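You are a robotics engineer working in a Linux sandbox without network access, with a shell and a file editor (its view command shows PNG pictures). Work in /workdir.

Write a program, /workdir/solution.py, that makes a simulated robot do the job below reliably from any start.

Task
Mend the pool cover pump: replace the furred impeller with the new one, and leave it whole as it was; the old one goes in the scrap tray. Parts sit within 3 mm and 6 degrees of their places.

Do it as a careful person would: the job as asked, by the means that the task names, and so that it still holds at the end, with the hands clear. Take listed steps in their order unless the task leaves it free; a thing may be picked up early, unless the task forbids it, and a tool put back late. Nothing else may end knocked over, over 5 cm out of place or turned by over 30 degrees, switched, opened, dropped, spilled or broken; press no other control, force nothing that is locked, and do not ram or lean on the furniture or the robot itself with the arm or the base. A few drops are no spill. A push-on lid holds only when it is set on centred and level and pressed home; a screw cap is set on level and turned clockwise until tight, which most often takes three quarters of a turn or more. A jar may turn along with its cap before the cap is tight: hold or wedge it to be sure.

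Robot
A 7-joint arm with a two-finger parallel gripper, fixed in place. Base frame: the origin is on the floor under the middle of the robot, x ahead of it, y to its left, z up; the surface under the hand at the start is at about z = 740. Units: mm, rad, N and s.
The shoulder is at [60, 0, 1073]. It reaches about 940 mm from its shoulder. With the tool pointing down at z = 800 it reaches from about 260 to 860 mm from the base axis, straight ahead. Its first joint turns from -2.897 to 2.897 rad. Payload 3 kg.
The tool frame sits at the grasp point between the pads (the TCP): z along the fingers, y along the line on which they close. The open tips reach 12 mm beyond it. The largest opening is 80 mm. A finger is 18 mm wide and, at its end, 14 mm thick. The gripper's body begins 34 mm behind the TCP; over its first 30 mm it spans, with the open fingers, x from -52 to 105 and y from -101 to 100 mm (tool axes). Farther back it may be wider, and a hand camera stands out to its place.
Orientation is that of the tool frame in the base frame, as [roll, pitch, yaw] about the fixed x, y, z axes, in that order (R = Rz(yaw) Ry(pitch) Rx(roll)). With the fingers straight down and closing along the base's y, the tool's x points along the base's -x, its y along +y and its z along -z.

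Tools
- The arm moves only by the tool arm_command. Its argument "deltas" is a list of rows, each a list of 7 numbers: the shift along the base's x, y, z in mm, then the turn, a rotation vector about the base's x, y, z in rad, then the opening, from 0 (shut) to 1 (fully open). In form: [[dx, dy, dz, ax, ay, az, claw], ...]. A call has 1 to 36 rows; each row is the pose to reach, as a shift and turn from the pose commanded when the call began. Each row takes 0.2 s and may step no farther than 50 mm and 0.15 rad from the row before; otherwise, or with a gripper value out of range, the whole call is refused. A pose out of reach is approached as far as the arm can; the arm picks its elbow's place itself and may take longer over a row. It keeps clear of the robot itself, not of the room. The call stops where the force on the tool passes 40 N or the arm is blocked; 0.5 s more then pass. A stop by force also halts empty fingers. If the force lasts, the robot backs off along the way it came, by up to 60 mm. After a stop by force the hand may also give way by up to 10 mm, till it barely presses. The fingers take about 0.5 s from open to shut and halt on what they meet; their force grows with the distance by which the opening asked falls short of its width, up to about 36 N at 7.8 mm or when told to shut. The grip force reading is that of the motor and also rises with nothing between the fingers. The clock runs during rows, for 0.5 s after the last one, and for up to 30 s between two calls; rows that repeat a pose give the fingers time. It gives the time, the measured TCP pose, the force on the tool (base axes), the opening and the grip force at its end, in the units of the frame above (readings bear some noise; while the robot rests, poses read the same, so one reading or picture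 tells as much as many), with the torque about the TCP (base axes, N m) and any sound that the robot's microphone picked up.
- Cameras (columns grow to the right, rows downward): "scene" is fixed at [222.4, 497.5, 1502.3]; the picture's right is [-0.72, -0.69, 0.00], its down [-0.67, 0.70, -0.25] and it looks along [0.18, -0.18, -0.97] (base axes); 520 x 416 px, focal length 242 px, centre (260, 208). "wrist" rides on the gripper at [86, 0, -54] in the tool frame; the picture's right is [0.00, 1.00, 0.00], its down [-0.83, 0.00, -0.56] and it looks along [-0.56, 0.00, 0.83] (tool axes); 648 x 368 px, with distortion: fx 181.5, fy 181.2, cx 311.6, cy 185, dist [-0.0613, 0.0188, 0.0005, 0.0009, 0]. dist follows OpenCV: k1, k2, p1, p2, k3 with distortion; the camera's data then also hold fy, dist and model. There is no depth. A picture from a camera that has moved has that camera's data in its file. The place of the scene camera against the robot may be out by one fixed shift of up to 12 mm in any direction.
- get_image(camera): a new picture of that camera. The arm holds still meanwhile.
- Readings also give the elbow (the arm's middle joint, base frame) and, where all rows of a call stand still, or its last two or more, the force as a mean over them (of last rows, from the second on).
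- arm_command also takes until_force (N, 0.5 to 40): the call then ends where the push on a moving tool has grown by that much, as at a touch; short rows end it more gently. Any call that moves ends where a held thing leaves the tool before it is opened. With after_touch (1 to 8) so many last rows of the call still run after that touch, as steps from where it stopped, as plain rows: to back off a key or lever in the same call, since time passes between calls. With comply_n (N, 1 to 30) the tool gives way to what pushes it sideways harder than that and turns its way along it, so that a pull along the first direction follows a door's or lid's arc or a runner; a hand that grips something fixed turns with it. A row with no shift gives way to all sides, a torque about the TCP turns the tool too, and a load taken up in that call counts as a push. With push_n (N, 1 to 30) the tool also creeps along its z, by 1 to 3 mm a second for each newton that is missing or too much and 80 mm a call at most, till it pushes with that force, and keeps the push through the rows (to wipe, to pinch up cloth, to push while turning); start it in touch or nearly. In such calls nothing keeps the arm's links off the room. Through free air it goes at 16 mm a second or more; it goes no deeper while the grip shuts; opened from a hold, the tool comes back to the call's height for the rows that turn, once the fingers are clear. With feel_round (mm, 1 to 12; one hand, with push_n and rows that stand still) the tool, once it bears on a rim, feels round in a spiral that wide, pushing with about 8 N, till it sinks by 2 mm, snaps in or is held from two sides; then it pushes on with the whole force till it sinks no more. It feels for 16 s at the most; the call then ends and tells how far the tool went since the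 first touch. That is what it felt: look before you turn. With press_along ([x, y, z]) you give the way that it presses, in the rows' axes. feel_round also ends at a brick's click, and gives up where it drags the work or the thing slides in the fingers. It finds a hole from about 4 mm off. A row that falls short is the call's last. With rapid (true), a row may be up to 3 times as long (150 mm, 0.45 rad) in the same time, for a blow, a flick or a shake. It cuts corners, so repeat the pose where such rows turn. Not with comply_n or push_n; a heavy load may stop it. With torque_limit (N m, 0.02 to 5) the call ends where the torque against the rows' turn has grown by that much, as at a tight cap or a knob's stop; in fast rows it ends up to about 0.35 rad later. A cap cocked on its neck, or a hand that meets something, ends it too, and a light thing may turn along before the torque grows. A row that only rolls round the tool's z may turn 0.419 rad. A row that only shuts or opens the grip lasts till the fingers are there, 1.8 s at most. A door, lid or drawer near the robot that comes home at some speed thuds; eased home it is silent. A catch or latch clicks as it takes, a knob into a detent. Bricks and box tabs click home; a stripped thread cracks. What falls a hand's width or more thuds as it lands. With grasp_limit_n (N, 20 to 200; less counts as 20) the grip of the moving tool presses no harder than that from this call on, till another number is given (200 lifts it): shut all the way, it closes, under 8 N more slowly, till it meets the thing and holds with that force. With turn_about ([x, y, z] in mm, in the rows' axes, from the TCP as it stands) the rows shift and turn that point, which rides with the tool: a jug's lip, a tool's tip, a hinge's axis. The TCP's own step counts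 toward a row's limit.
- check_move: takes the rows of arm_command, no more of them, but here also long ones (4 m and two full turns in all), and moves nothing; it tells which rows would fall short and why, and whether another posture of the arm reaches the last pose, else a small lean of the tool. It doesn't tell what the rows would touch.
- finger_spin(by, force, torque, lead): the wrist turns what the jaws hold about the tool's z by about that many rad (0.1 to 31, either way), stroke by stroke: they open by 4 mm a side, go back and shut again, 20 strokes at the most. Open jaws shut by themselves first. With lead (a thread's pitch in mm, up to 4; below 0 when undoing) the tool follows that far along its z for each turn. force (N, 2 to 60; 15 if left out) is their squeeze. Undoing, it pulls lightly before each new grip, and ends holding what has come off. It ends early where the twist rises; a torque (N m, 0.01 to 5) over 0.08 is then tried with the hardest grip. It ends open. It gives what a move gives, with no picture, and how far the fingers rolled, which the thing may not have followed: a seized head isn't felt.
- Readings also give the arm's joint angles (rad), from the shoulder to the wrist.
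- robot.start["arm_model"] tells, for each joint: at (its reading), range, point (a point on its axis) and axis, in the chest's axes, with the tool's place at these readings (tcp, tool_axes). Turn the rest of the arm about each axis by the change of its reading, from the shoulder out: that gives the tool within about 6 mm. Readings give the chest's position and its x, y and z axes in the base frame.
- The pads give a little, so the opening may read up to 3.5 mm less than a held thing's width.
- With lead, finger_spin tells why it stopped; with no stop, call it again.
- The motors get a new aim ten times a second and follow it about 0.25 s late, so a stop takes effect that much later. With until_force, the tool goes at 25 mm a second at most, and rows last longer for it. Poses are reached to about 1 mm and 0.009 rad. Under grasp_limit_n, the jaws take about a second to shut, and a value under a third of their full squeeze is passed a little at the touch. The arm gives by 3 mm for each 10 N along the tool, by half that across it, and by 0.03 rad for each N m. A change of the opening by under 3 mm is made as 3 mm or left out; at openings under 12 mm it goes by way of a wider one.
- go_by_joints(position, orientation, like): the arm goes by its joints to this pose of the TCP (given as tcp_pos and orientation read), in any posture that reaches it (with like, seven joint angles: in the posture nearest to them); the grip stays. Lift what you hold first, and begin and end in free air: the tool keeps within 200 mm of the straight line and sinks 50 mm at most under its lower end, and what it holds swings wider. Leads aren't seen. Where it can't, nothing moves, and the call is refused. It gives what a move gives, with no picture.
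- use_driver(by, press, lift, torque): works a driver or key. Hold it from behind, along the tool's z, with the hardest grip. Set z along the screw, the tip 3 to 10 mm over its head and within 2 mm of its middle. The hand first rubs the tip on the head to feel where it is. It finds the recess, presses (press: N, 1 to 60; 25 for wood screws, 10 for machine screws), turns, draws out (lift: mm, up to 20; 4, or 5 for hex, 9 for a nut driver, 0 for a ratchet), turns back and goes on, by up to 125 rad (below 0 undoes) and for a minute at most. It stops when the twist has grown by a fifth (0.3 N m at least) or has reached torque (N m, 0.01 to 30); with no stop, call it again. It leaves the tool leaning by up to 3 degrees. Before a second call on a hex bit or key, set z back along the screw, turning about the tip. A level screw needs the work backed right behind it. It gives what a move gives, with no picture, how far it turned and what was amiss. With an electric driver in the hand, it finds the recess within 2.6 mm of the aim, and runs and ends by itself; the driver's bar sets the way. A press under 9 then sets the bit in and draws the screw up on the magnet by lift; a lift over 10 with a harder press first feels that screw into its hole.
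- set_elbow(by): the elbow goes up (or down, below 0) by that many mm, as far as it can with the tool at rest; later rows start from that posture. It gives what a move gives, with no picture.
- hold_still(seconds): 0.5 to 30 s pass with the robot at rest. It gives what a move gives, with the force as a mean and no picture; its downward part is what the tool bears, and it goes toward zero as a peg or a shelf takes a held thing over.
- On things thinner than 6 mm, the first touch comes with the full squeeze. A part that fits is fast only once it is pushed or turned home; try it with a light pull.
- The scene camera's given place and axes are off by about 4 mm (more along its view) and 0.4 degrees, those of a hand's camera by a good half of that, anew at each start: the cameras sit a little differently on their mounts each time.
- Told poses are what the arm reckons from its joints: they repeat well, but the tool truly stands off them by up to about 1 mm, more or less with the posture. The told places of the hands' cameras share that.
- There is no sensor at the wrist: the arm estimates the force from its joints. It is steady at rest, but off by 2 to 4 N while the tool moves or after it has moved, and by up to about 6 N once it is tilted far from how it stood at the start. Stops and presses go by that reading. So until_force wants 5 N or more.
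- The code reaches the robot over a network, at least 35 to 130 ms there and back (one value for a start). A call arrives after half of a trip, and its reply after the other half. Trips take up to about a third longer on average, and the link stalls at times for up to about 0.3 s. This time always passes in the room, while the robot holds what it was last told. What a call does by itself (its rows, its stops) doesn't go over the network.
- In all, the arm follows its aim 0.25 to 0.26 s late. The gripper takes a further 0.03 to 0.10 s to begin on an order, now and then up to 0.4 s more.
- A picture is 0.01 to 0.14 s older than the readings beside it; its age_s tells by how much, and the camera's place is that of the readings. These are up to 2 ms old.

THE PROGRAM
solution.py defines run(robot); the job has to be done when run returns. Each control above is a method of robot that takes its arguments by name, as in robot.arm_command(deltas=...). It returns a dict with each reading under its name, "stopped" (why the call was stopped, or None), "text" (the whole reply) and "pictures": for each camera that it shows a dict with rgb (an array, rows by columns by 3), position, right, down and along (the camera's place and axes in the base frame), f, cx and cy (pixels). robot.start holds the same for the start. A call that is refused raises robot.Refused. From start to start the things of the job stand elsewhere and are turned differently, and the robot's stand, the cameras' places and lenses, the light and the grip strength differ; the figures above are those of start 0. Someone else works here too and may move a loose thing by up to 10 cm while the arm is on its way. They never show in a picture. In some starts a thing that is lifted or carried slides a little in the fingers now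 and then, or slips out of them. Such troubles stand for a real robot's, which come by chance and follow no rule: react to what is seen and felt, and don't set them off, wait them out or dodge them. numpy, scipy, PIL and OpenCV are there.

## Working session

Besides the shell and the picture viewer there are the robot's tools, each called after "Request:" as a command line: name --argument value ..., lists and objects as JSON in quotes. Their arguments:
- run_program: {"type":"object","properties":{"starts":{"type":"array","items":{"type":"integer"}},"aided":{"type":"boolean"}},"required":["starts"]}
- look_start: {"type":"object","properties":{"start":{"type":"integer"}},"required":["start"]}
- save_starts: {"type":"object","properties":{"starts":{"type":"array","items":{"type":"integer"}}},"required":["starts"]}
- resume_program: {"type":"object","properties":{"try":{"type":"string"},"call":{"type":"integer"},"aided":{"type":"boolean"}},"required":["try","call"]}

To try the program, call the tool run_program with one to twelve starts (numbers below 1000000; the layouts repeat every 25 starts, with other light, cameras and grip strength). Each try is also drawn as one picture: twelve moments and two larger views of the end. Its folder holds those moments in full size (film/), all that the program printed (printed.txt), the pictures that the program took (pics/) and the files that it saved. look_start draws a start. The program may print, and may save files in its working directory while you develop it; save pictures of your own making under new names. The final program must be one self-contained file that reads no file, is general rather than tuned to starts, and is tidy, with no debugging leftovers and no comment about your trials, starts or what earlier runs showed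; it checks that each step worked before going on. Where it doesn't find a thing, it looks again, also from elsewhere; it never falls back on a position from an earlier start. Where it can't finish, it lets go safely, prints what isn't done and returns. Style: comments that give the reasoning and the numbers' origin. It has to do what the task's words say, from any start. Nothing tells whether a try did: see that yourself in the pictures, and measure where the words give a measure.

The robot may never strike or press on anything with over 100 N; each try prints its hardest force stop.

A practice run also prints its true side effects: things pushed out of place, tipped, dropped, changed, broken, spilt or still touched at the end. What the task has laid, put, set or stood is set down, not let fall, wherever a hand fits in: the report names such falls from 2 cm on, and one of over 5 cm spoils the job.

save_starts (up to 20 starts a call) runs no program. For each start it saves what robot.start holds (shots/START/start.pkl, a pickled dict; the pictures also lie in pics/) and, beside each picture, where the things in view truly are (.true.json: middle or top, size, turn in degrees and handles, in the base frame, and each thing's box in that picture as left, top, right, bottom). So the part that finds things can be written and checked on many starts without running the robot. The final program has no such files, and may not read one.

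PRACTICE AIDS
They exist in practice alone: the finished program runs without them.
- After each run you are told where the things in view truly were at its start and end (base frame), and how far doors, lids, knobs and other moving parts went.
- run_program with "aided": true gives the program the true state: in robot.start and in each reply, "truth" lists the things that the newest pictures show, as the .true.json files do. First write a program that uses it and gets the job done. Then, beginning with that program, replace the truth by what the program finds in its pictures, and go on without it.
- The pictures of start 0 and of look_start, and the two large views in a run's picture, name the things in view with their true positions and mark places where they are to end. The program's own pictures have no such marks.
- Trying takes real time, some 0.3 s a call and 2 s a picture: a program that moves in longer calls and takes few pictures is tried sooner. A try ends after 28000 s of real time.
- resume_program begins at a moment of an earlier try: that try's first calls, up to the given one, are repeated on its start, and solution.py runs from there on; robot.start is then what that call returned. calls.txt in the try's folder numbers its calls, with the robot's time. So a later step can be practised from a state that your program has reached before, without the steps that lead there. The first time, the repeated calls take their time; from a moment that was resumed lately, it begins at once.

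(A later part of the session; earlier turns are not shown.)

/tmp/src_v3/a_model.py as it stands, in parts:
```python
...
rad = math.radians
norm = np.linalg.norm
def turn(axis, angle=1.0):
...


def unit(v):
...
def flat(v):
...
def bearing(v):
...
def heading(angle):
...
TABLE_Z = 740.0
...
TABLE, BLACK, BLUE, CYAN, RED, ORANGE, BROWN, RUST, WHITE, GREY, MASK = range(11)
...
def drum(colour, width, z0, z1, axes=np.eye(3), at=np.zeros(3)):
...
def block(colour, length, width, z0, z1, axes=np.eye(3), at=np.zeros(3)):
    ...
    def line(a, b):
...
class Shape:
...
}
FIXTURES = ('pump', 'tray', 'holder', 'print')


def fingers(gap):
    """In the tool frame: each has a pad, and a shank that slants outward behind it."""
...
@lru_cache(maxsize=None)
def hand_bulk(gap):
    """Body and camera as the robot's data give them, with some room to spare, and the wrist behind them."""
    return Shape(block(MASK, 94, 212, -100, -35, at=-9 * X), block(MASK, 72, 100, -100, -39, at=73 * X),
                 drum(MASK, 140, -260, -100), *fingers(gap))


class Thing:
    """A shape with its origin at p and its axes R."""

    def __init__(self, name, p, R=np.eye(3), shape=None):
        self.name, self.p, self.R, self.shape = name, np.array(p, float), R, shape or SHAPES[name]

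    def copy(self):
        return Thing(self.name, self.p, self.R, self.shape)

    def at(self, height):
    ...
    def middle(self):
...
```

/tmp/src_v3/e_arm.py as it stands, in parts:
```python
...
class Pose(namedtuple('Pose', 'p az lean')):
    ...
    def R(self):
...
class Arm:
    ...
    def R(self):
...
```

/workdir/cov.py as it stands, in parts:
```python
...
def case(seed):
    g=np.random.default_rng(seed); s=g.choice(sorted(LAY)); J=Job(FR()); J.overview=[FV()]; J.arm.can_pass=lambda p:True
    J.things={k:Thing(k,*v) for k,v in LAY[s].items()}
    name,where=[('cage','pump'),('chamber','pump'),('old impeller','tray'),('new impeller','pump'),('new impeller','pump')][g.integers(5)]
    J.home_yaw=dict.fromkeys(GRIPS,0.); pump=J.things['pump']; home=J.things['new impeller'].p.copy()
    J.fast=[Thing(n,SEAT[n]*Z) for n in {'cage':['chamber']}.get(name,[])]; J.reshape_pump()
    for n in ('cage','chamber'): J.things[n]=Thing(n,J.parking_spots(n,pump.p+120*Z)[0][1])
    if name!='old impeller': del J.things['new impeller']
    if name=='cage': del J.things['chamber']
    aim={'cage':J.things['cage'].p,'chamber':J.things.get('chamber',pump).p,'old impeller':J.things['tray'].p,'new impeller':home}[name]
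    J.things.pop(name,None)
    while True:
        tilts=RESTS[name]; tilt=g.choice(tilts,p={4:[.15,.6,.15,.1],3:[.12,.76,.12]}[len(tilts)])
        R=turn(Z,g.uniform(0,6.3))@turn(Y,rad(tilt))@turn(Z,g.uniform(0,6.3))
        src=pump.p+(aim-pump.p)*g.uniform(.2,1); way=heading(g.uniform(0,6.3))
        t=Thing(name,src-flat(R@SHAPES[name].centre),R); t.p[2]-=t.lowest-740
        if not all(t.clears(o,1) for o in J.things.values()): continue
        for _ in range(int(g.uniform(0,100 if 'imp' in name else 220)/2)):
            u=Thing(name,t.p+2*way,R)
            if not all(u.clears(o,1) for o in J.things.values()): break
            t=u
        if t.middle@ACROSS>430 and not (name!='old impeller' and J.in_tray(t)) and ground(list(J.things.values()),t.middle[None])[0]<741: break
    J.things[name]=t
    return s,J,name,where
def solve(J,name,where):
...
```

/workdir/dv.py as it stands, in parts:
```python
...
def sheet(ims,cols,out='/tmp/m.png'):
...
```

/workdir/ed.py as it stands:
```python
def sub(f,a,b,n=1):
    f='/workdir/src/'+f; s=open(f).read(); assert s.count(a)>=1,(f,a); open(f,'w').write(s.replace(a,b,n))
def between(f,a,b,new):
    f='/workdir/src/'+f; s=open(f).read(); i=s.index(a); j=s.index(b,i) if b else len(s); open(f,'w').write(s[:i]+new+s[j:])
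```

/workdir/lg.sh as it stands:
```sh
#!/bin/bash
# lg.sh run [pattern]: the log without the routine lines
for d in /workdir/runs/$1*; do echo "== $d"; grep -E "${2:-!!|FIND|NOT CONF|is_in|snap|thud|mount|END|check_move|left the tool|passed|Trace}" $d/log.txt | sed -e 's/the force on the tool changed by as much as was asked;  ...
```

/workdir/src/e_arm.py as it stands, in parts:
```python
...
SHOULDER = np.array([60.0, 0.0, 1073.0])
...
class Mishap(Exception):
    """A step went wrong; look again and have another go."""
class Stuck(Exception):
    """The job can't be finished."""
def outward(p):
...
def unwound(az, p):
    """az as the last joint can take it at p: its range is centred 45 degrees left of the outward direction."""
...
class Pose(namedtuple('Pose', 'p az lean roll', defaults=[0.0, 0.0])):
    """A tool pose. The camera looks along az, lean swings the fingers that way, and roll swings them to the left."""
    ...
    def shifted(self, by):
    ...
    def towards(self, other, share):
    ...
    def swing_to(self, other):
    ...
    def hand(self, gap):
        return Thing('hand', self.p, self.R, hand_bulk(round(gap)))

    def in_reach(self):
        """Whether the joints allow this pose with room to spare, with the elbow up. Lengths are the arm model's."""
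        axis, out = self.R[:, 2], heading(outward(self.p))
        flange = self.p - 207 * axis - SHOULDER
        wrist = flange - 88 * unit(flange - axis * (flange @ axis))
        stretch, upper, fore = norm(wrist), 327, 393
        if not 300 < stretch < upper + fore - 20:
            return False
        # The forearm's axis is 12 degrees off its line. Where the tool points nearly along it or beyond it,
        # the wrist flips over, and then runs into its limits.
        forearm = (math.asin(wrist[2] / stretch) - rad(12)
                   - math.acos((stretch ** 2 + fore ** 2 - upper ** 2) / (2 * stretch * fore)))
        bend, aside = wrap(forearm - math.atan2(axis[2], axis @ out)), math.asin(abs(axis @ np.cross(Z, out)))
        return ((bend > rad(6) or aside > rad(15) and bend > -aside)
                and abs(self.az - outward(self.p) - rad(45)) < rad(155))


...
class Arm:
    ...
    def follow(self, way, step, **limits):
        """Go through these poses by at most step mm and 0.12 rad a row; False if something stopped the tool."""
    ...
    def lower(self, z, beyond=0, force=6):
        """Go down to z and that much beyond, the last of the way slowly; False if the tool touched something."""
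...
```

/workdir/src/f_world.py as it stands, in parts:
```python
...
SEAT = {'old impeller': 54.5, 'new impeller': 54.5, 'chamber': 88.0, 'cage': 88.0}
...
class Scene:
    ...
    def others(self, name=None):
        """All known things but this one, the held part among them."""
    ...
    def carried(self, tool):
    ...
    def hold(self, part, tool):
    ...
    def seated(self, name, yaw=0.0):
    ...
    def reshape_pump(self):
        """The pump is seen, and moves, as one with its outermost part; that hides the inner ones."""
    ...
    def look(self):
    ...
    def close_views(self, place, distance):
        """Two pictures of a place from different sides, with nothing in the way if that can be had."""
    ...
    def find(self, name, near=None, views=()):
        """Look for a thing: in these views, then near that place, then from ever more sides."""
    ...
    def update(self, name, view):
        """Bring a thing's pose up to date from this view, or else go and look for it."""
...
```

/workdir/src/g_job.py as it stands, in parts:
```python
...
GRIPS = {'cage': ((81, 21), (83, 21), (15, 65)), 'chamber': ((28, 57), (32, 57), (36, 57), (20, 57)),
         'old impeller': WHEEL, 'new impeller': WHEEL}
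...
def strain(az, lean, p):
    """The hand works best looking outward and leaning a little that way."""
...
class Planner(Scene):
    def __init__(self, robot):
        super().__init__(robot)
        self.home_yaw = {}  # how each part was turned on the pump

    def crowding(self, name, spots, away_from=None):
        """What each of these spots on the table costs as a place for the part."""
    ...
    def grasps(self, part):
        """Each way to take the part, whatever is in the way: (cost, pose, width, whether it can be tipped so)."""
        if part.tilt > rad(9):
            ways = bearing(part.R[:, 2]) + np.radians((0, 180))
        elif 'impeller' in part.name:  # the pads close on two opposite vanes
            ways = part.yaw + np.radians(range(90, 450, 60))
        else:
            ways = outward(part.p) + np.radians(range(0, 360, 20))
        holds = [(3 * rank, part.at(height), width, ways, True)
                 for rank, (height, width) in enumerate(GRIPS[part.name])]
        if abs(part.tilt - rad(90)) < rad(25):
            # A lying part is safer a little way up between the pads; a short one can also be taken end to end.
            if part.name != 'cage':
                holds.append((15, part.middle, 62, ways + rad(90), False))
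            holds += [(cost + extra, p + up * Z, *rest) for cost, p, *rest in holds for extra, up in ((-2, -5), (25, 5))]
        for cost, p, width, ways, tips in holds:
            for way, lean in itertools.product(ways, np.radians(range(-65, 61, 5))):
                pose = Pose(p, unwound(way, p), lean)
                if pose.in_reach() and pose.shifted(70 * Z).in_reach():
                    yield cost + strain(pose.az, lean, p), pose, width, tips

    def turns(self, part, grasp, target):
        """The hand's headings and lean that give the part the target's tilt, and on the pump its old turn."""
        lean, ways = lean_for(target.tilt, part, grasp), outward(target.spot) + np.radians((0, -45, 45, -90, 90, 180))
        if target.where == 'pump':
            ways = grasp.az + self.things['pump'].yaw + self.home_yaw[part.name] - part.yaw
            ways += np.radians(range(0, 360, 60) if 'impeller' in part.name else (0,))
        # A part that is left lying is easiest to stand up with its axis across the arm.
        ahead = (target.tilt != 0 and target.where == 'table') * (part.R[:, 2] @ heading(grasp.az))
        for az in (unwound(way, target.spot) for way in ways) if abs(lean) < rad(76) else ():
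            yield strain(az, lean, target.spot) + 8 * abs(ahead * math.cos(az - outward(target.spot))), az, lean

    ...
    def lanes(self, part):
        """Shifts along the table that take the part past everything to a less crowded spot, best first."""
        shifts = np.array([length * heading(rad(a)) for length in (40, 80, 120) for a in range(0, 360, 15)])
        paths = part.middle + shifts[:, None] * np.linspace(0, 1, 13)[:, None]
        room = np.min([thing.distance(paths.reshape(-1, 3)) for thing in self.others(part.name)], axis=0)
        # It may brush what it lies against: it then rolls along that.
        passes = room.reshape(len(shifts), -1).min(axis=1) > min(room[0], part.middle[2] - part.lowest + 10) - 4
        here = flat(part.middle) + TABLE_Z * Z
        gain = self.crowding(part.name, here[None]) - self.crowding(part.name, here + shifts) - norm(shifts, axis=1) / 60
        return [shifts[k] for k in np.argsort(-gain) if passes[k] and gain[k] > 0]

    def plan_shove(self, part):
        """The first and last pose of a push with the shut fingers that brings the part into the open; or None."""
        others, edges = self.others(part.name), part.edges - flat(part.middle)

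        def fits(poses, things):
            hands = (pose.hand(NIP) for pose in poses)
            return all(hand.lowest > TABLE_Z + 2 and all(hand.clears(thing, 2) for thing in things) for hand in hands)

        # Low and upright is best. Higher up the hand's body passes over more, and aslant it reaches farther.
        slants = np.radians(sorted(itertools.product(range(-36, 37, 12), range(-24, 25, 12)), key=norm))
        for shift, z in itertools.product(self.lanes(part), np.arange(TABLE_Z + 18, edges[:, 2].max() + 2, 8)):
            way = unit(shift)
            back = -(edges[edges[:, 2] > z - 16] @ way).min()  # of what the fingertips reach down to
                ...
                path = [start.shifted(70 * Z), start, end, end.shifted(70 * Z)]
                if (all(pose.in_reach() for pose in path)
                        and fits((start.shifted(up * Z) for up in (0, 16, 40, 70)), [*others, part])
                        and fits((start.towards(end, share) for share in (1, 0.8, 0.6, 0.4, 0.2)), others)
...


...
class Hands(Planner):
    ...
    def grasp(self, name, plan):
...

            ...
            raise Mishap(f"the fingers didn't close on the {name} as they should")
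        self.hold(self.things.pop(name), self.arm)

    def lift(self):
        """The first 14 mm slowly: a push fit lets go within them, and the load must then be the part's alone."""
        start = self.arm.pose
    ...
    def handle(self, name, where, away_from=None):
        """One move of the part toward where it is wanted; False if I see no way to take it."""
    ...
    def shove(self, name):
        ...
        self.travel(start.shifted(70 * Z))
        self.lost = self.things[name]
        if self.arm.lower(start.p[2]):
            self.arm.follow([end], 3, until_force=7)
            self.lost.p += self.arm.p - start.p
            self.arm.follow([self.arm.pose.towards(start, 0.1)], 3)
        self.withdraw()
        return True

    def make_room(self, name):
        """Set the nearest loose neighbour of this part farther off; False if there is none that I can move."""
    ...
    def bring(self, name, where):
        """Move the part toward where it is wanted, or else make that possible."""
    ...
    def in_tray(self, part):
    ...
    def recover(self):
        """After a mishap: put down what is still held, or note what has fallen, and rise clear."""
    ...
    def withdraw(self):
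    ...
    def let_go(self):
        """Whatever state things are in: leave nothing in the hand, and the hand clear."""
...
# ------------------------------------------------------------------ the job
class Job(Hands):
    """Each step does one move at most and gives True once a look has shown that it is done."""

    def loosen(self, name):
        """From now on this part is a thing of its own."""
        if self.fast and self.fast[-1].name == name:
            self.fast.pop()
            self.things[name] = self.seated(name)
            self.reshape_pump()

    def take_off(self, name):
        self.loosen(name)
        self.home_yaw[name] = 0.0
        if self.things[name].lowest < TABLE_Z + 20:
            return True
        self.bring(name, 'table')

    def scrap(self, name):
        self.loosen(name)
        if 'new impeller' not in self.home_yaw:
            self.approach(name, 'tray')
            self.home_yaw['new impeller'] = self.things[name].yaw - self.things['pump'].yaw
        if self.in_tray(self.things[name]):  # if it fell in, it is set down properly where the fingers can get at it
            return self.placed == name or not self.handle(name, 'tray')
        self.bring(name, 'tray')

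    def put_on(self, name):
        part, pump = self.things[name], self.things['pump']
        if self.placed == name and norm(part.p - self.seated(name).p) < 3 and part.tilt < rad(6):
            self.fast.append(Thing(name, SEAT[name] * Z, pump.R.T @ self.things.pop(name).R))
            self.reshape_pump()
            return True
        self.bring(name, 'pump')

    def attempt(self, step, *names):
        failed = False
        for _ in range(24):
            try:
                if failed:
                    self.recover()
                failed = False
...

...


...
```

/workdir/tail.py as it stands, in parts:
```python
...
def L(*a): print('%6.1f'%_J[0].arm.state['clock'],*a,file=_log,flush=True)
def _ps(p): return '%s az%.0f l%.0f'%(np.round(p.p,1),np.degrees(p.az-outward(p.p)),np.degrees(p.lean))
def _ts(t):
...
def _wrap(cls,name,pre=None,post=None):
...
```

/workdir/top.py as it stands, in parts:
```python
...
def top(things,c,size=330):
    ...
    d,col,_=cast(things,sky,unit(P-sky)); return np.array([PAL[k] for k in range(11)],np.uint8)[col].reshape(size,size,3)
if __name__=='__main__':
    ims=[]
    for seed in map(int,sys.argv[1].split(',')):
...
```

```bash
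cd /workdir; export OMP_NUM_THREADS=1 OPENBLAS_NUM_THREADS=1; python - <<'E'
from ed import *
sub('g_job.py','''        passes = room.reshape(len(shifts), -1).min(axis=1) > min(room[0], part.middle[2] - part.lowest + 10) - 4
''','''        girth = max(solid.half[1] for solid in part.shape.solids)
        passes = room.reshape(len(shifts), -1).min(axis=1) > min(room[0] - 4, girth + 4)
''')
sub('g_job.py','''        self.home_yaw = {}  # how each part was turned on the pump
''','''        self.home_yaw = {}  # by seat: how the part that came off there was turned against the pump
''')
sub('g_job.py','''self.home_yaw[part.name] - part.yaw''','''self.home_yaw[KIND[part.name]] - part.yaw''')
sub('g_job.py','''NIP = 3 ''','''KIND = {name: name.split()[-1] for name in GRIPS}
NIP = 3 ''')
sub('g_job.py','''# by seat: how the part that came off there was turned against the pump''','''# how each kind of part was turned on the pump''')
sub('g_job.py','''        self.hold(self.things.pop(name), self.arm)

''','''        self.hold(self.things.pop(name), self.arm)
        self.home_yaw.setdefault(KIND[name], self.carried(self.arm).yaw - self.things['pump'].yaw)

''')
between('g_job.py','class Job(Hands):',None,'''class Job(Hands):
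    """Each step does one move at most and gives True once a look has shown that it is done."""

    def loosen(self, name):
        """From now on this part is a thing of its own."""
        if self.fast and self.fast[-1].name == name:
            self.fast.pop()
            self.things[name] = self.seated(name)
            self.reshape_pump()

    def take_off(self, name):
        self.loosen(name)
        if self.things[name].lowest < TABLE_Z + 20:
            return True
        self.bring(name, 'table')
        return False

    def scrap(self, name):
        self.loosen(name)
        if self.in_tray(self.things[name]):  # if it fell in, it is set down properly where the fingers can get at it
            return self.placed == name or not self.handle(name, 'tray')
        self.bring(name, 'tray')
        return False

    def put_on(self, name):
        part, pump = self.things[name], self.things['pump']
        if self.placed == name and norm(part.p - self.seated(name).p) < 3 and part.tilt < rad(6):
            self.fast.append(Thing(name, SEAT[name] * Z, pump.R.T @ self.things.pop(name).R))
            self.reshape_pump()
            return True
        self.bring(name, 'pump')
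        return False

    def still_scrapped(self, name):
        view = self.close_views(self.things['tray'].middle, 280)[-1]
        self.update('tray', view)
        self.update(name, view)
        if self.in_tray(self.things[name]):
            return True
        self.bring(name, 'tray')
        return False

    def attempt(self, step):
        """Repeat a step till it is done. Righting a part that has fallen badly takes five moves or so."""
        mishaps, failed = 0, False
        for _ in range(25):
            try:
                if failed:
                    self.recover()
                failed = False
                if self.lost:
                    self.find(self.lost.name, self.lost.middle, [self.look()])
                    self.lost = None
                if step():
                    return
            except (Mishap, self.robot.Refused) as mishap:
                mishaps, failed = mishaps + 1, True
                if mishaps > 10:
                    raise Stuck(mishap) from mishap
                print(f"{mishap}; trying again")
        raise Stuck("I am getting nowhere")


def run(robot):
    job = Job(robot)
    todo = {"find the things": job.take_stock,
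            "take off the cage": partial(job.take_off, 'cage'),
            "take off the chamber": partial(job.take_off, 'chamber'),
            "put the old impeller in the tray": partial(job.scrap, 'old impeller'),
            "fit the new impeller": partial(job.put_on, 'new impeller'),
            "refit the chamber": partial(job.put_on, 'chamber'),
            "refit the cage": partial(job.put_on, 'cage'),
            "see that the old impeller is still in the tray": partial(job.still_scrapped, 'old impeller')}
    try:
        for task in list(todo):
            job.attempt(todo[task])
            del todo[task]
        print("The pump is mended.")
    except Stuck as reason:
        print(f"Stopped: {reason}. Not done: {'; '.join(todo)}.")
    finally:
        job.let_go()
''')
E
sed -i "s/J.home_yaw=dict.fromkeys(GRIPS,0.)/J.home_yaw=dict.fromkeys(KIND.values(),0.)/" cov.py
cat >> tail.py <<'E'
_wrap(Planner,'plan_shove',post=lambda s,r,p:L(' SHOVE',_ts(p),r and (_ps(r[0]),'roll %.0f'%np.degrees(r[0].roll),r[1].p-r[0].p)))
E
python cov.py 7,4,34; ./mk.sh dev inj.py
```

```text
7 lay 22 new impeller tilt 150 far 698 axis -131 [(35, 'holder'), (51, 'pump')] FAIL ['other>table0.0'] 1s
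4 lay 15 new impeller tilt 74 far 696 axis -76 [(18, 'pump'), (48, 'cage')] OK ['other>table0.0', 'tableNone', 'table0.0', 'pump0'] 2s
34 lay 1 cage tilt 141 far 614 axis 31 [(2, 'pump'), (78, 'tray')] OK ['shove', 'table90', 'table15', 'pump0'] 16s
{'new impeller': (1, 2), 'cage': (1, 1)}
```

Request:
run_program --starts '[16,21,22,23]' --aided true

```text
start 16: the program ran to its end; ended at 1358 s after 736 calls; force stops 0; side effects: none; picture: runs/021_start16/film.png
truly, at the start (base frame, mm): pool cover pump middle [325.0, 596.0, 787.0], turned -72.0 degrees; new impeller middle [370.0, 453.0, 770.0], turned 89.0 degrees; filter foam middle [322.0, 604.0, 874.0], turned -72.0 degrees; pump chamber middle [322.0, 604.0, 858.0], turned -72.0 degrees; strainer cage middle [322.0, 604.0, 871.0], turned -72.0 degrees; scrap top [205.0, 785.0, 744.0], turned -45.0 degrees
truly, at the end (base frame, mm): pool cover pump middle [325.0, 595.0, 787.0], turned -72.0 degrees; strainer cage middle [447.0, 755.0, 773.0], turned 53.0 degrees; leaflet middle [631.0, 774.0, 873.0], turned -35.0 degrees; impeller holder middle [502.0, 474.0, 756.0], turned -45.0 degrees
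the part didn't come free; trying again
the fingers are empty; trying again
the fingers are empty; trying again
Stopped: I am getting nowhere. Not done: refit the cage; see that the old impeller is still in the tray.

start 21: the program ran to its end; ended at 292 s after 173 calls; force stops 0; side effects: none; picture: runs/021_start21/film.png
truly, at the start (base frame, mm): pool cover pump middle [435.0, 548.0, 787.0], turned -14.0 degrees; new impeller middle [623.0, 528.0, 770.0], turned -31.0 degrees; filter foam middle [427.0, 551.0, 874.0], turned -14.0 degrees; pump chamber middle [427.0, 551.0, 858.0], turned -14.0 degrees; strainer cage middle [427.0, 551.0, 871.0], turned -14.0 degrees; scrap top [311.0, 750.0, 744.0], turned -45.0 degrees; impeller holder middle [608.0, 439.0, 756.0], turned -45.0 degrees
truly, at the end (base frame, mm): pool cover pump middle [435.0, 548.0, 787.0], turned -14.0 degrees; pump chamber middle [427.0, 551.0, 858.0], turned -28.0 degrees; strainer cage middle [427.0, 551.0, 871.0], turned -14.0 degrees; furred impeller middle [312.0, 749.0, 775.0], turned -18.0 degrees; scrap top [311.0, 750.0, 744.0], turned -45.0 degrees; scrap tray middle [311.0, 750.0, 752.0], turned -45.0 degrees; impeller holder middle [608.0, 439.0, 756.0], turned -45.0 degrees; leaflet middle [751.0, 663.0, 873.0], turned -40.0 degrees
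the fingers are empty; trying again
The pump is mended.

start 22: the program ran to its end; ended at 354 s after 196 calls; force stops 0; side effects: none; picture: runs/021_start22/film.png
truly, at the start (base frame, mm): pool cover pump middle [384.0, 592.0, 787.0], turned -100.0 degrees; new impeller middle [655.0, 463.0, 770.0], turned -57.0 degrees; filter foam middle [386.0, 601.0, 874.0], turned -100.0 degrees; pump chamber middle [386.0, 601.0, 858.0], turned -100.0 degrees; strainer cage middle [386.0, 601.0, 871.0], turned -100.0 degrees; scrap top [240.0, 750.0, 744.0], turned -45.0 degrees; impeller holder middle [537.0, 439.0, 756.0], turned -45.0 degrees
truly, at the end (base frame, mm): pool cover pump middle [384.0, 592.0, 787.0], turned -100.0 degrees; filter foam middle [385.0, 600.0, 874.0], turned -173.0 degrees; pump chamber middle [386.0, 601.0, 858.0], turned 174.0 degrees; strainer cage middle [386.0, 601.0, 871.0], turned -101.0 degrees; furred impeller middle [237.0, 742.0, 761.0], turned 43.0 degrees; scrap top [238.0, 752.0, 744.0], turned -45.0 degrees; scrap tray middle [238.0, 752.0, 752.0], turned -45.0 degrees
the fingers are empty; trying again
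the fingers are empty; trying again
The pump is mended.

start 23: the program ran to its end; ended at 515 s after 269 calls; force stops 0; side effects: none; picture: runs/021_start23/film.png
truly, at the start (base frame, mm): pool cover pump middle [480.0, 654.0, 787.0], turned -95.0 degrees; new impeller middle [445.0, 479.0, 770.0], turned -83.0 degrees; strainer cage middle [481.0, 663.0, 871.0], turned -95.0 degrees; scrap top [276.0, 714.0, 744.0], turned -45.0 degrees
truly, at the end (base frame, mm): pool cover pump middle [480.0, 654.0, 787.0], turned -95.0 degrees; filter foam middle [481.0, 662.0, 874.0], turned 132.0 degrees; pump chamber middle [481.0, 663.0, 858.0], turned 72.0 degrees; strainer cage middle [481.0, 663.0, 871.0], turned 143.0 degrees; furred impeller middle [277.0, 713.0, 775.0], turned -77.0 degrees; scrap top [276.0, 714.0, 744.0], turned -45.0 degrees; scrap tray middle [276.0, 714.0, 752.0], turned -45.0 degrees; leaflet middle [658.0, 803.0, 873.0], turned -38.0 degrees; impeller holder middle [570.0, 402.0, 756.0], turned -45.0 degrees
the fingers are empty; trying again
the fingers are empty; trying again
the fingers are empty; trying again
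the fingers are empty; trying again
The pump is mended.
```

```bash
cd /workdir; ./lg.sh 021_start16 '!!|FIND|NOT CONF|NO PLAN|DROP|plan cage|plan chamber|move to|SHOVE|keep cage' 200 | tail -n +8 | head -64; ./lg.sh 021_start22 '!!|FIND|NOT CONF|NO PLAN|DROP|move to|SHOVE' 200;  ./lg.sh 021_start23 '!!|FIND|NOT CONF|NO PLAN|DROP|move to|SHOVE' 200
```

```text
  93.7  plan chamber [321.7 603.8 855.6] az0 l10 w 57 79 -> table 0.0 [586.9 396.  768. ] az-0 l10
 101.3 DROP chamber off pump [ 0.1  0.  92. ] vel [ 0.  0. 10.] tilt 0 -> (array([  0.3,   1. , 119.4]), 0, 'went 1')
 111.8 !! #50 lift Mishap("the part didn't come free")
 118.2  plan chamber [322.7 604.3 861.2] az-0 l10 w 57 79 -> table 0.0 [586.9 396.  768. ] az0 l10
 120.1  plan chamber [321.9 605.1 855.7] az-0 l10 w 57 79 -> table 0.0 [586.9 396.  768. ] az0 l10
 161.8 DROP old impeller off pump [-97.7 150.1  44.3] vel [-49.1  75.1   0. ] tilt 0 -> (array([-90.7, 138. ,  35.5]), 0, 'went 14')
 170.9 !! #88 travel Mishap('the fingers are empty')
 177.8 FIND old impeller
 244.3  plan chamber [585. 395. 768.] az-0 l10 w 57 79 -> pump 0 [321.6 604.3 855.6] az-0 l10
 253.7  plan chamber [584.6 394.6 768. ] az-0 l10 w 57 79 -> pump 0 [321.6 604.3 855.6] az-0 l10
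 286.4  plan cage [130.9 660.6 821. ] az-0 l10 w 21 43 -> pump 0 [321.8 603.9 908.6] az0 l10
 290.8  v35 keep cage p[130.7 660.7 739.3] tilt0 yaw-55 ERR[-0.4 -0.3 -0.2] true tilt 0 yaw -55.0
 290.8  plan cage [130.6 660.4 821. ] az-0 l10 w 21 43 -> pump 0 [321.8 603.9 908.6] az0 l10
 296.4  v36 keep cage p[131.1 661.  739.3] tilt1 yaw-55 ERR[-0.2 -0.3 -0.2] true tilt 0 yaw -55.0
 299.9 DROP cage off pump [-105.5   31.5   77.5] vel [26.6 -7.9 66.7] tilt 0 -> (array([125.3, 151.1,  33.4]), 90, 'went 260')
 307.7 !! #178 travel Mishap('the fingers are empty')
 314.6 FIND cage
 328.0  v39 keep cage p[479.4 728.9 771.8] tilt90 yaw144 ERR[-1.4 -0.4 -0.9] true tilt 90 yaw 53.0
 328.0  NO PLAN cage p[479.5 729.1 772.5] tilt90 yaw144 ERR[-1.4 -0.4 -0.5] true tilt 90 yaw 53.0
 328.0  SHOVE cage p[479.5 729.1 772.5] tilt90 yaw144 ERR[-1.4 -0.4 -0.5] true tilt 90 yaw 53.0 ('[400.7 799.6 798. ] az-22 l36', 'roll 0', array([ 91.9, -91.9,   0. ]))
 346.2 FIND cage
 367.0  v44 keep cage p[479.1 728.7 772.2] tilt90 yaw143 ERR[-1.6 -0.3 -1.2] true tilt 90 yaw 53.0
 367.0  NO PLAN cage p[479.3 729.  772.5] tilt90 yaw144 ERR[-1.6 -0.3 -0.5] true tilt 90 yaw 53.0
 367.0  SHOVE cage p[479.3 729.  772.5] tilt90 yaw144 ERR[-1.6 -0.3 -0.5] true tilt 90 yaw 53.0 ('[400.6 799.7 798. ] az-22 l36', 'roll 0', array([ 91.9, -91.9,   0. ]))
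 389.6 FIND cage
 410.9  v49 keep cage p[479.6 729.4 771.5] tilt89 yaw145 ERR[-1.4 -0.2 -1. ] true tilt 90 yaw 53.0
 410.9  NO PLAN cage p[479.5 729.2 772.5] tilt90 yaw144 ERR[-1.4 -0.2 -0.5] true tilt 90 yaw 53.0
 410.9  SHOVE cage p[479.5 729.2 772.5] tilt90 yaw144 ERR[-1.4 -0.2 -0.5] true tilt 90 yaw 53.0 ('[411.1 789.4 806. ] az39 l24', 'roll -24', array([ 91.9, -91.9,   0. ]))
 434.7 FIND cage
 455.6  v54 keep cage p[479.7 729.5 771.4] tilt89 yaw145 ERR[-1.5 -0.3 -1. ] true tilt 90 yaw 53.0
 455.6  NO PLAN cage p[479.5 729.2 772.5] tilt90 yaw144 ERR[-1.6 -0.4 -0.5] true tilt 90 yaw 53.0
 455.6  SHOVE cage p[479.5 729.2 772.5] tilt90 yaw144 ERR[-1.6 -0.4 -0.5] true tilt 90 yaw 53.0 ('[400.6 799.6 798. ] az-22 l36', 'roll 0', array([ 91.9, -91.9,   0. ]))
 476.9 FIND cage
 497.2  v59 keep cage p[479.2 729.  771.7] tilt89 yaw143 ERR[-1.5 -0.3 -0.8] true tilt 90 yaw 53.0
 497.2  NO PLAN cage p[479.2 729.  772.5] tilt90 yaw143 ERR[-1.5 -0.2 -0.5] true tilt 90 yaw 53.0
 497.2  SHOVE cage p[479.2 729.  772.5] tilt90 yaw143 ERR[-1.5 -0.2 -0.5] true tilt 90 yaw 53.0 ('[400.6 799.7 798. ] az-22 l36', 'roll 0', array([ 91.9, -91.9,   0. ]))
 519.6 FIND cage
 539.8  v64 keep cage p[479.9 729.6 771.4] tilt89 yaw144 ERR[-1.3 -0.2 -0.9] true tilt 90 yaw 53.0
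 539.8  NO PLAN cage p[479.8 729.5 772.5] tilt90 yaw143 ERR[-1.4 -0.2 -0.5] true tilt 90 yaw 53.0
 539.8  SHOVE cage p[479.8 729.5 772.5] tilt90 yaw143 ERR[-1.4 -0.2 -0.5] true tilt 90 yaw 53.0 ('[411.  789.5 806. ] az39 l24', 'roll -24', array([ 91.9, -91.9,   0. ]))
 563.3 FIND cage
 585.2  v69 keep cage p[479.7 729.6 771.2] tilt89 yaw143 ERR[-1.4 -0.  -0.9] true tilt 90 yaw 53.0
 585.2  NO PLAN cage p[479.4 729.2 772.5] tilt90 yaw143 ERR[-1.5 -0.1 -0.5] true tilt 90 yaw 53.0
 585.2  SHOVE cage p[479.4 729.2 772.5] tilt90 yaw143 ERR[-1.5 -0.1 -0.5] true tilt 90 yaw 53.0 ('[411.  789.5 806. ] az39 l24', 'roll -24', array([ 91.9, -91.9,   0. ]))
 605.0 FIND cage
 626.1  v74 keep cage p[479.8 729.7 771.2] tilt89 yaw144 ERR[-1.5 -0.2 -1.1] true tilt 90 yaw 53.0
 626.1  NO PLAN cage p[479.7 729.6 772.5] tilt90 yaw143 ERR[-1.5 -0.1 -0.5] true tilt 90 yaw 53.0
 626.1  SHOVE cage p[479.7 729.6 772.5] tilt90 yaw143 ERR[-1.5 -0.1 -0.5] true tilt 90 yaw 53.0 ('[410.9 789.6 806. ] az39 l24', 'roll -24', array([ 91.9, -91.9,   0. ]))
 646.0 FIND cage
 667.2  v79 keep cage p[479.6 729.1 771.3] tilt89 yaw143 ERR[-1.5 -0.4 -0.9] true tilt 90 yaw 53.0
 667.2  NO PLAN cage p[479.7 729.2 772.5] tilt90 yaw143 ERR[-1.4 -0.3 -0.5] true tilt 90 yaw 53.0
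 667.2  SHOVE cage p[479.7 729.2 772.5] tilt90 yaw143 ERR[-1.4 -0.3 -0.5] true tilt 90 yaw 53.0 ('[400.8 799.6 798. ] az-22 l36', 'roll 0', array([ 91.9, -91.9,   0. ]))
 689.0 FIND cage
 711.3  v84 keep cage p[479.7 729.4 771. ] tilt89 yaw143 ERR[-1.4 -0.3 -1.2] true tilt 90 yaw 53.0
 711.3  NO PLAN cage p[479.5 729.1 772.5] tilt90 yaw143 ERR[-1.4 -0.3 -0.5] true tilt 90 yaw 53.0
 711.3  SHOVE cage p[479.5 729.1 772.5] tilt90 yaw143 ERR[-1.4 -0.3 -0.5] true tilt 90 yaw 53.0 ('[400.7 799.6 798. ] az-22 l36', 'roll 0', array([ 91.9, -91.9,   0. ]))
 731.4 FIND cage
 752.8  v89 keep cage p[480.1 729.6 771.2] tilt89 yaw144 ERR[-1.1 -0.2 -0.8] true tilt 90 yaw 53.0
 752.8  NO PLAN cage p[479.8 729.3 772.5] tilt90 yaw143 ERR[-1.2 -0.2 -0.5] true tilt 90 yaw 53.0
 752.8  SHOVE cage p[479.8 729.3 772.5] tilt90 yaw143 ERR[-1.2 -0.2 -0.5] true tilt 90 yaw 53.0 ('[411.3 789.5 806. ] az39 l24', 'roll -24', array([ 91.9, -91.9,   0. ]))
 775.7 FIND cage
 796.4  v94 keep cage p[478.8 728.8 772. ] tilt90 yaw143 ERR[-1.8 -0.2 -0.9] true tilt 90 yaw 53.0
 796.4  NO PLAN cage p[478.9 729.1 772.5] tilt90 yaw143 ERR[-1.8 -0.1 -0.5] true tilt 90 yaw 53.0
 796.4  SHOVE cage p[478.9 729.1 772.5] tilt90 yaw143 ERR[-1.8 -0.1 -0.5] true tilt 90 yaw 53.0 ('[400.3 799.9 798. ] az-22 l36', 'roll 0', array([ 91.9, -91.9,   0. ]))
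== /workdir/runs/021_start22
 134.5 DROP old impeller off pump [-41.5  42.8 109.2] vel [-51.9  53.2   0. ] tilt 0 -> (array([-153.5,  137.4,   20.8]), 74, 'went 147')
 141.9 !! #67 travel Mishap('the fingers are empty')
 149.1 FIND old impeller
 248.9 !! #129 travel Mishap('the fingers are empty')
 255.9 FIND chamber
== /workdir/runs/021_start23
  87.0 DROP cage off pump [-60.3 -34.9 161.7] vel [-74.9 -45.3 -25. ] tilt 0 -> (array([-239. , -121. ,   33.5]), 90, 'went 198')
  94.9 !! #31 travel Mishap('the fingers are empty')
 102.2 FIND cage
 149.0 DROP chamber off pump [ 15.2 -27.8 130.9] vel [ 41.7 -72.2   0. ] tilt 0 -> (array([ 165.1, -161.3,   28.3]), 90, 'went 201')
 156.4 !! #63 travel Mishap('the fingers are empty')
 163.7 FIND chamber
 299.5 DROP chamber off pump [ 156.4 -275.1   44.2] vel [-32.5  57.3  75. ] tilt 0 -> (array([ 160.8, -283.4,   30. ]), 0, 'went 9')
 307.5 !! #149 travel Mishap('the fingers are empty')
 314.8 FIND chamber
 343.9 DROP chamber off pump [ 135.7 -240.8   49.7] vel [-29.5  52.3   0. ] tilt 0 -> (array([ 140.8, -243.4,   43. ]), 12, 'went 6')
 351.6 !! #174 travel Mishap('the fingers are empty')
 358.8 FIND chamber
 432.2  v47 NOT CONFIRMED cage cage p[201.2 526.6 772.5] tilt90 yaw23 ERR[-2.6  7.   0.5] true tilt 90 yaw -67.0
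```

```bash
cd /workdir; awk '$1>325 && $1<440' runs/021_start16/log.txt | grep -v "keep\|NO PLAN" | cut -c1-220; grep -n "" runs/021_start16/calls.txt | sed -n 196,212p | cut -c1-200
```

```text
 328.0 HANDLE #189 cage pump 
 328.0    check_move row 4: the arm is stretched; short by 8.0 mm 
 328.0  SHOVE cage p[479.5 729.1 772.5] tilt90 yaw144 ERR[-1.4 -0.4 -0.5] true tilt 90 yaw 53.0 ('[400.7 799.6 798. ] az-22 l36', 'roll 0', array([ 91.9, -91.9,   0. ]))
 336.3    #193 stopped in row 14: the arm was blocked [] z 813.0 F [-0.8, 0.3, 2.3] gap 2.0
 340.8    #195 stopped in row 6: the arm was blocked (forearm on something outside) [] z 815.4 F [-0.4, -0.1, 1.2] gap 2.0
 346.2 FIND cage
 367.0 HANDLE #211 cage pump 
 367.0    check_move row 4: the arm is stretched; short by 9.0 mm 
 367.0  SHOVE cage p[479.3 729.  772.5] tilt90 yaw144 ERR[-1.6 -0.3 -0.5] true tilt 90 yaw 53.0 ('[400.6 799.7 798. ] az-22 l36', 'roll 0', array([ 91.9, -91.9,   0. ]))
 379.2    #216 stopped in row 6: the arm was blocked (forearm on something outside) [] z 816.0 F [-0.9, -0.5, 1.4] gap 3.1
 382.0    #218 stopped in row 6: the arm was blocked (forearm on something outside) [] z 814.5 F [-1.6, -0.5, 1.7] gap 3.1
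 384.7    #220 stopped in row 6: the arm was blocked (forearm on something outside) [] z 814.7 F [-1.2, 0.3, -0.2] gap 3.1
 389.6 FIND cage
 410.9 HANDLE #236 cage pump 
 410.9  SHOVE cage p[479.5 729.2 772.5] tilt90 yaw144 ERR[-1.4 -0.2 -0.5] true tilt 90 yaw 53.0 ('[411.1 789.4 806. ] az39 l24', 'roll -24', array([ 91.9, -91.9,   0. ]))
 426.9    #241 stopped in row 7: the arm was blocked (forearm on something outside) [] z 821.7 F [-0.9, -0.1, -0.4] gap 4.0
 429.7    #243 stopped in row 6: the arm was blocked (forearm on something outside) [] z 821.5 F [-0.8, 0.0, 1.0] gap 4.0
 434.7 FIND cage
196:196 344.2 s arm_command
197:197 346.2 s arm_command
198:198 346.2 s get_image
199:199 348.0 s check_move
200:200 348.0 s check_move
201:201 351.2 s arm_command
202:202 351.2 s get_image
203:203 355.4 s arm_command
204:204 355.4 s get_image
205:205 359.1 s check_move
206:206 359.1 s check_move
207:207 360.6 s arm_command
208:208 360.7 s get_image
209:209 366.0 s arm_command
210:210 367.0 s arm_command
211:211 367.0 s get_image
212:212 372.0 s check_move
```

```bash
cd /workdir; export OMP_NUM_THREADS=1 OPENBLAS_NUM_THREADS=1; python - <<'E'
from ed import *
between('a_model.py','def hand_bulk(','class Thing:','''def hand_bulk(gap, inward):
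    """Body and camera as the robot's data give them, with some room to spare, and the arm's last two joints.

    The sixth joint stands out toward the shoulder: that is inward degrees round from the tool's x.
    """
    return Shape(block(MASK, 94, 212, -100, -35, at=-9 * X), block(MASK, 72, 100, -100, -39, at=73 * X),
                 drum(MASK, 140, -260, -100), *fingers(gap),
                 drum(MASK, 128, -100, 100, turn(Z, rad(inward)) @ turn(X, rad(90)),
                      WRIST_OFFSET * heading(rad(inward)) - TOOL_LENGTH * Z))


''')
sub('a_model.py','''FIXTURES = ('pump', 'tray', 'holder', 'print')
''','''FIXTURES = ('pump', 'tray', 'holder', 'print')
UPPER_ARM, FOREARM, WRIST_OFFSET, TOOL_LENGTH = 327, 393, 88, 207  # as in the robot's arm model
''')
sub('e_arm.py','''        return Thing('hand', self.p, self.R, hand_bulk(round(gap)))
''','''        R = self.R
        inward = 15 * round(bearing((SHOULDER - self.p) @ R) / rad(15))
        return Thing('hand', self.p, R, hand_bulk(round(gap), inward))

    def is_like(self, other):
        return norm(flat(self.p - other.p)) < 15 and self.swing_to(other) < rad(20)
''')
between('e_arm.py','        """Whether the joints allow','        bend, aside','''        """Whether the joints allow this pose with room to spare, with the elbow up."""
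        axis, out = self.R[:, 2], heading(outward(self.p))
        flange = self.p - TOOL_LENGTH * axis - SHOULDER
        wrist = flange - WRIST_OFFSET * unit(flange - axis * (flange @ axis))
        stretch = norm(wrist)
        if not 300 < stretch < UPPER_ARM + FOREARM - 20:
            return False
        # The forearm's axis is 12 degrees off its line. Where the tool points nearly along it or beyond it,
        # the wrist flips over, and then runs into its limits.
        forearm = (math.asin(wrist[2] / stretch) - rad(12)
                   - math.acos((stretch ** 2 + FOREARM ** 2 - UPPER_ARM ** 2) / (2 * stretch * FOREARM)))
''')
between('g_job.py','''        holds = [(3 * rank''','    def turns(','''        upright = [(lean, 0) for lean in range(-65, 61, 5)]
        lying = abs(part.tilt - rad(90)) < rad(25)
        slants = upright + [(0, roll) for roll in (-24, -12, 12, 24) if lying]  # a roll about its axis reaches farther
        holds = [(3 * rank, part.at(height), width, ways, slants, True)
                 for rank, (height, width) in enumerate(GRIPS[part.name])]
        if lying:
            # A short part can also be taken end to end. Any is safer a little way up between the pads,
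            # but taken by the fingertips it leaves the hand's body more room.
            if part.name != 'cage':
                holds.append((15, part.middle, 62, ways + rad(90), upright, False))
            holds += [(cost + extra, p + up * Z, *rest) for cost, p, *rest in holds for extra, up in ((-2, -5), (25, 5))]
        for cost, p, width, ways, slants, tips in holds:
            for way, (lean, roll) in itertools.product(ways, np.radians(slants)):
                pose = Pose(p, unwound(way, p), lean, roll)
                if pose.in_reach() and pose.shifted(70 * Z).in_reach():
                    extra = strain(pose.az, lean, p) + abs(roll) / rad(1) + 20 * sum(map(pose.is_like, self.unlucky))
                    yield cost + extra, pose, width, tips and not roll

''')
sub('g_job.py','''# how each kind of part was turned on the pump
''','''# how each kind of part was turned on the pump
        self.unlucky = []  # the tool's poses at which something went wrong
''')
sub('g_job.py','''                if (all(pose.in_reach() for pose in path)
''','''                if (all(pose.in_reach() for pose in path) and not any(map(start.is_like, self.unlucky))
''')
sub('g_job.py','''        self.lost = self.things[name]
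        if self.arm.lower(start.p[2]):
            self.arm.follow([end], 3, until_force=7)
            self.lost.p += self.arm.p - start.p
            self.arm.follow([self.arm.pose.towards(start, 0.1)], 3)
        self.withdraw()
''','''        self.lost = self.things[name]
        self.unlucky.append(start)  # if the part is still there afterwards, try another way
        if not self.arm.lower(start.p[2]):
            raise Mishap(f"the hand met something beside the {name}")
        self.arm.follow([end], 3, until_force=7)
        self.lost.p += self.arm.p - start.p
        self.arm.follow([self.arm.pose.towards(start, 0.1)], 3)
        self.withdraw()
''')
sub('g_job.py','''                mishaps, failed = mishaps + 1, True
''','''                mishaps, failed = mishaps + 1, True
                self.unlucky.append(self.arm.pose)
''')
E
(timeout 570 python cov.py 0 100 > /tmp/c1.txt & timeout 570 python cov.py 100 200 > /tmp/c2.txt; wait); cat /tmp/c1.txt /tmp/c2.txt | grep -E "FAIL|\{"; grep -c shove /tmp/c?.txt
```

```text
1 lay 10 old impeller tilt 74 far 806 axis 1 [(3, 'pump'), (29, 'tray')] FAIL ['other>table0.0'] 3s
7 lay 22 new impeller tilt 150 far 698 axis -131 [(35, 'holder'), (51, 'pump')] FAIL ['other>table0.0'] 1s
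10 lay 17 new impeller tilt 74 far 832 axis -105 [(47, 'leaflet'), (55, 'pump')] FAIL [] 3s
30 lay 2 chamber tilt 90 far 818 axis -9 [(3, 'pump'), (62, 'leaflet')] FAIL [] 6s
50 lay 17 new impeller tilt 74 far 759 axis 154 [(2, 'pump'), (74, 'holder')] FAIL ['other>table0.0'] 8s
59 lay 17 old impeller tilt 74 far 764 axis -15 [(1, 'pump'), (58, 'tray')] FAIL ['other>table0.0', 'other>table0.0'] 9s
63 lay 10 old impeller tilt 74 far 826 axis 6 [(2, 'tray'), (29, 'pump')] FAIL ['other>table0.0'] 2s
77 lay 1 new impeller tilt 74 far 727 axis 44 [(2, 'pump'), (75, 'holder')] FAIL ['other>table0.0'] 10s
90 lay 14 chamber tilt 0 far 877 axis -83 [(87, 'tray'), (181, 'leaflet')] FAIL [] 3s
{'new impeller': (41, 45), 'old impeller': (18, 21), 'chamber': (21, 23), 'cage': (11, 11)}
139 lay 9 old impeller tilt 74 far 824 axis -75 [(38, 'pump'), (49, 'tray')] FAIL ['other>table0.0'] 1s
189 lay 8 old impeller tilt 74 far 750 axis -44 [(1, 'pump'), (31, 'tray')] FAIL ['other>table0.0'] 3s
{'new impeller': (50, 50), 'cage': (23, 23), 'chamber': (8, 8), 'old impeller': (17, 19)}
/tmp/c1.txt:10
/tmp/c2.txt:15
```

```bash
cd /workdir; export OMP_NUM_THREADS=1 OPENBLAS_NUM_THREADS=1; cat > /tmp/a.py <<'E'
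exec(open('/workdir/top.py').read().split("if __name__=='__main__':\n    ims")[0])
ims=[]
for seed in (7,50,59,77,189,139,1,30):
    s,J,name,where=case(seed); solve(J,name,where); t=J.things[name]; im=top(J.others(),t.middle).copy(); L=J.lanes(t); o=heading(outward(t.middle)); l=np.cross(Z,o)
    for sh in L: cv2.line(im,(165,165),(int(165-sh@l/1.4),int(165-sh@o/1.4)),(0,160,0),1)
    cv2.putText(im,'%d %.1f'%(seed,J.crowding(name,(flat(t.middle)+740*Z)[None])[0]),(5,15),0,.5,(0,0,0)); ims.append(im)
sheet(ims,4)
E
python /tmp/a.py
```

```text
(no output)
```

View /tmp/m.png

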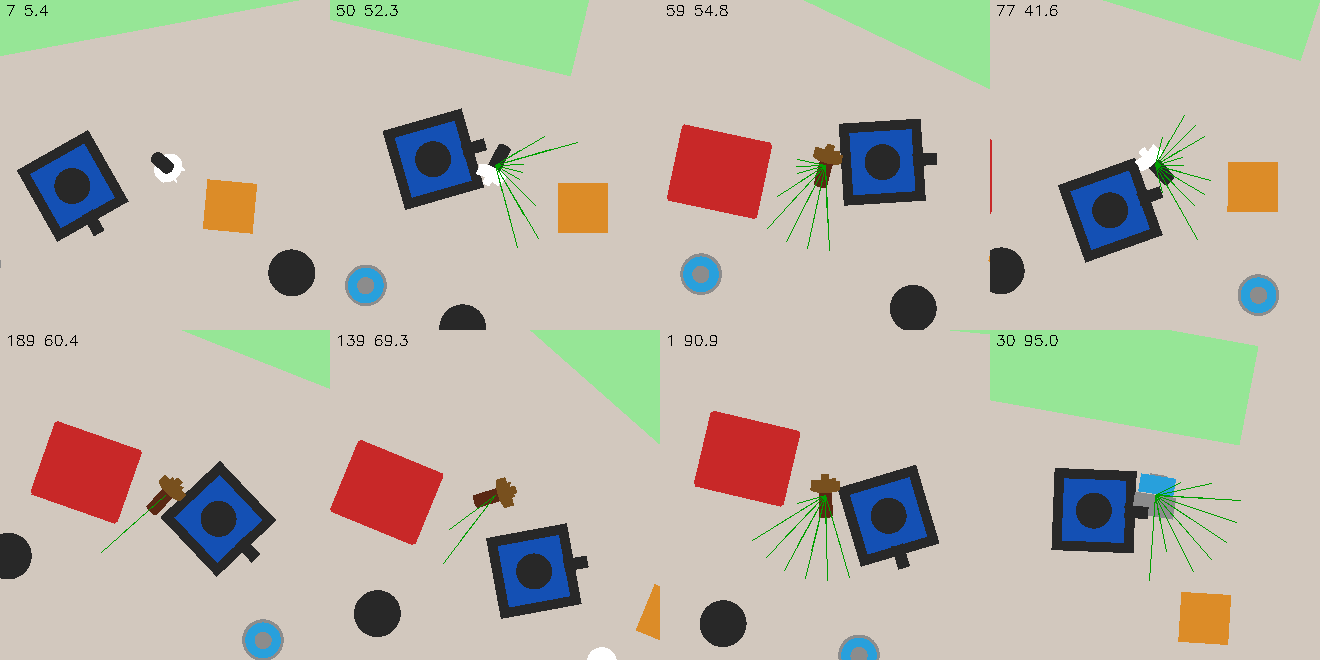

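```bash
cd /workdir; export OMP_NUM_THREADS=1 OPENBLAS_NUM_THREADS=1; python - <<'E'
from ed import *
between('g_job.py','''        here = flat(part.middle) + TABLE_Z * Z
''','    def plan_shove(','''        cost = self.crowding(part.name, flat(part.middle) + TABLE_Z * Z + shifts) + norm(shifts, axis=1) / 60
        return [shifts[k] for k in np.argsort(cost) if passes[k]]

''')
sub('g_job.py','that take the part past everything to a less crowded spot, best first.','that take the part past everything, those to the least crowded spots first.')
E
(timeout 570 python cov.py 7,50,59,77,10 > /tmp/c1.txt & timeout 570 python cov.py 189,139,1,30,63 > /tmp/c2.txt; wait); cat /tmp/c1.txt /tmp/c2.txt; sed -i 's/^SEED=0/SEED=0/' inj.py; ./mk.sh dev inj.py
```

```text
7 lay 22 new impeller tilt 150 far 698 axis -131 [(35, 'holder'), (51, 'pump')] OK ['other>table0.0', 'shove', 'table89', 'table0.0', 'pump0'] 2s
50 lay 17 new impeller tilt 74 far 759 axis 154 [(2, 'pump'), (74, 'holder')] OK ['other>table0.0', 'shove', 'shove', 'shove', 'tableNone', 'table0.0', 'pump0'] 18s
59 lay 17 old impeller tilt 74 far 764 axis -15 [(1, 'pump'), (58, 'tray')] OK ['other>table0.0', 'other>table0.0', 'shove', 'shove', 'trayNone'] 11s
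77 lay 1 new impeller tilt 74 far 727 axis 44 [(2, 'pump'), (75, 'holder')] FAIL ['other>table0.0'] 20s
10 lay 17 new impeller tilt 74 far 832 axis -105 [(47, 'leaflet'), (55, 'pump')] FAIL ['shove'] 8s
{'new impeller': (2, 4), 'old impeller': (1, 1)}
189 lay 8 old impeller tilt 74 far 750 axis -44 [(1, 'pump'), (31, 'tray')] FAIL ['other>table0.0', 'shove'] 15s
139 lay 9 old impeller tilt 74 far 824 axis -75 [(38, 'pump'), (49, 'tray')] FAIL ['other>table0.0'] 8s
1 lay 10 old impeller tilt 74 far 806 axis 1 [(3, 'pump'), (29, 'tray')] FAIL ['other>table0.0', 'shove', 'shove'] 10s
30 lay 2 chamber tilt 90 far 818 axis -9 [(3, 'pump'), (62, 'leaflet')] FAIL [] 10s
63 lay 10 old impeller tilt 74 far 826 axis 6 [(2, 'tray'), (29, 'pump')] FAIL ['other>table0.0', 'shove'] 5s
{'old impeller': (0, 4), 'chamber': (0, 1)}
```

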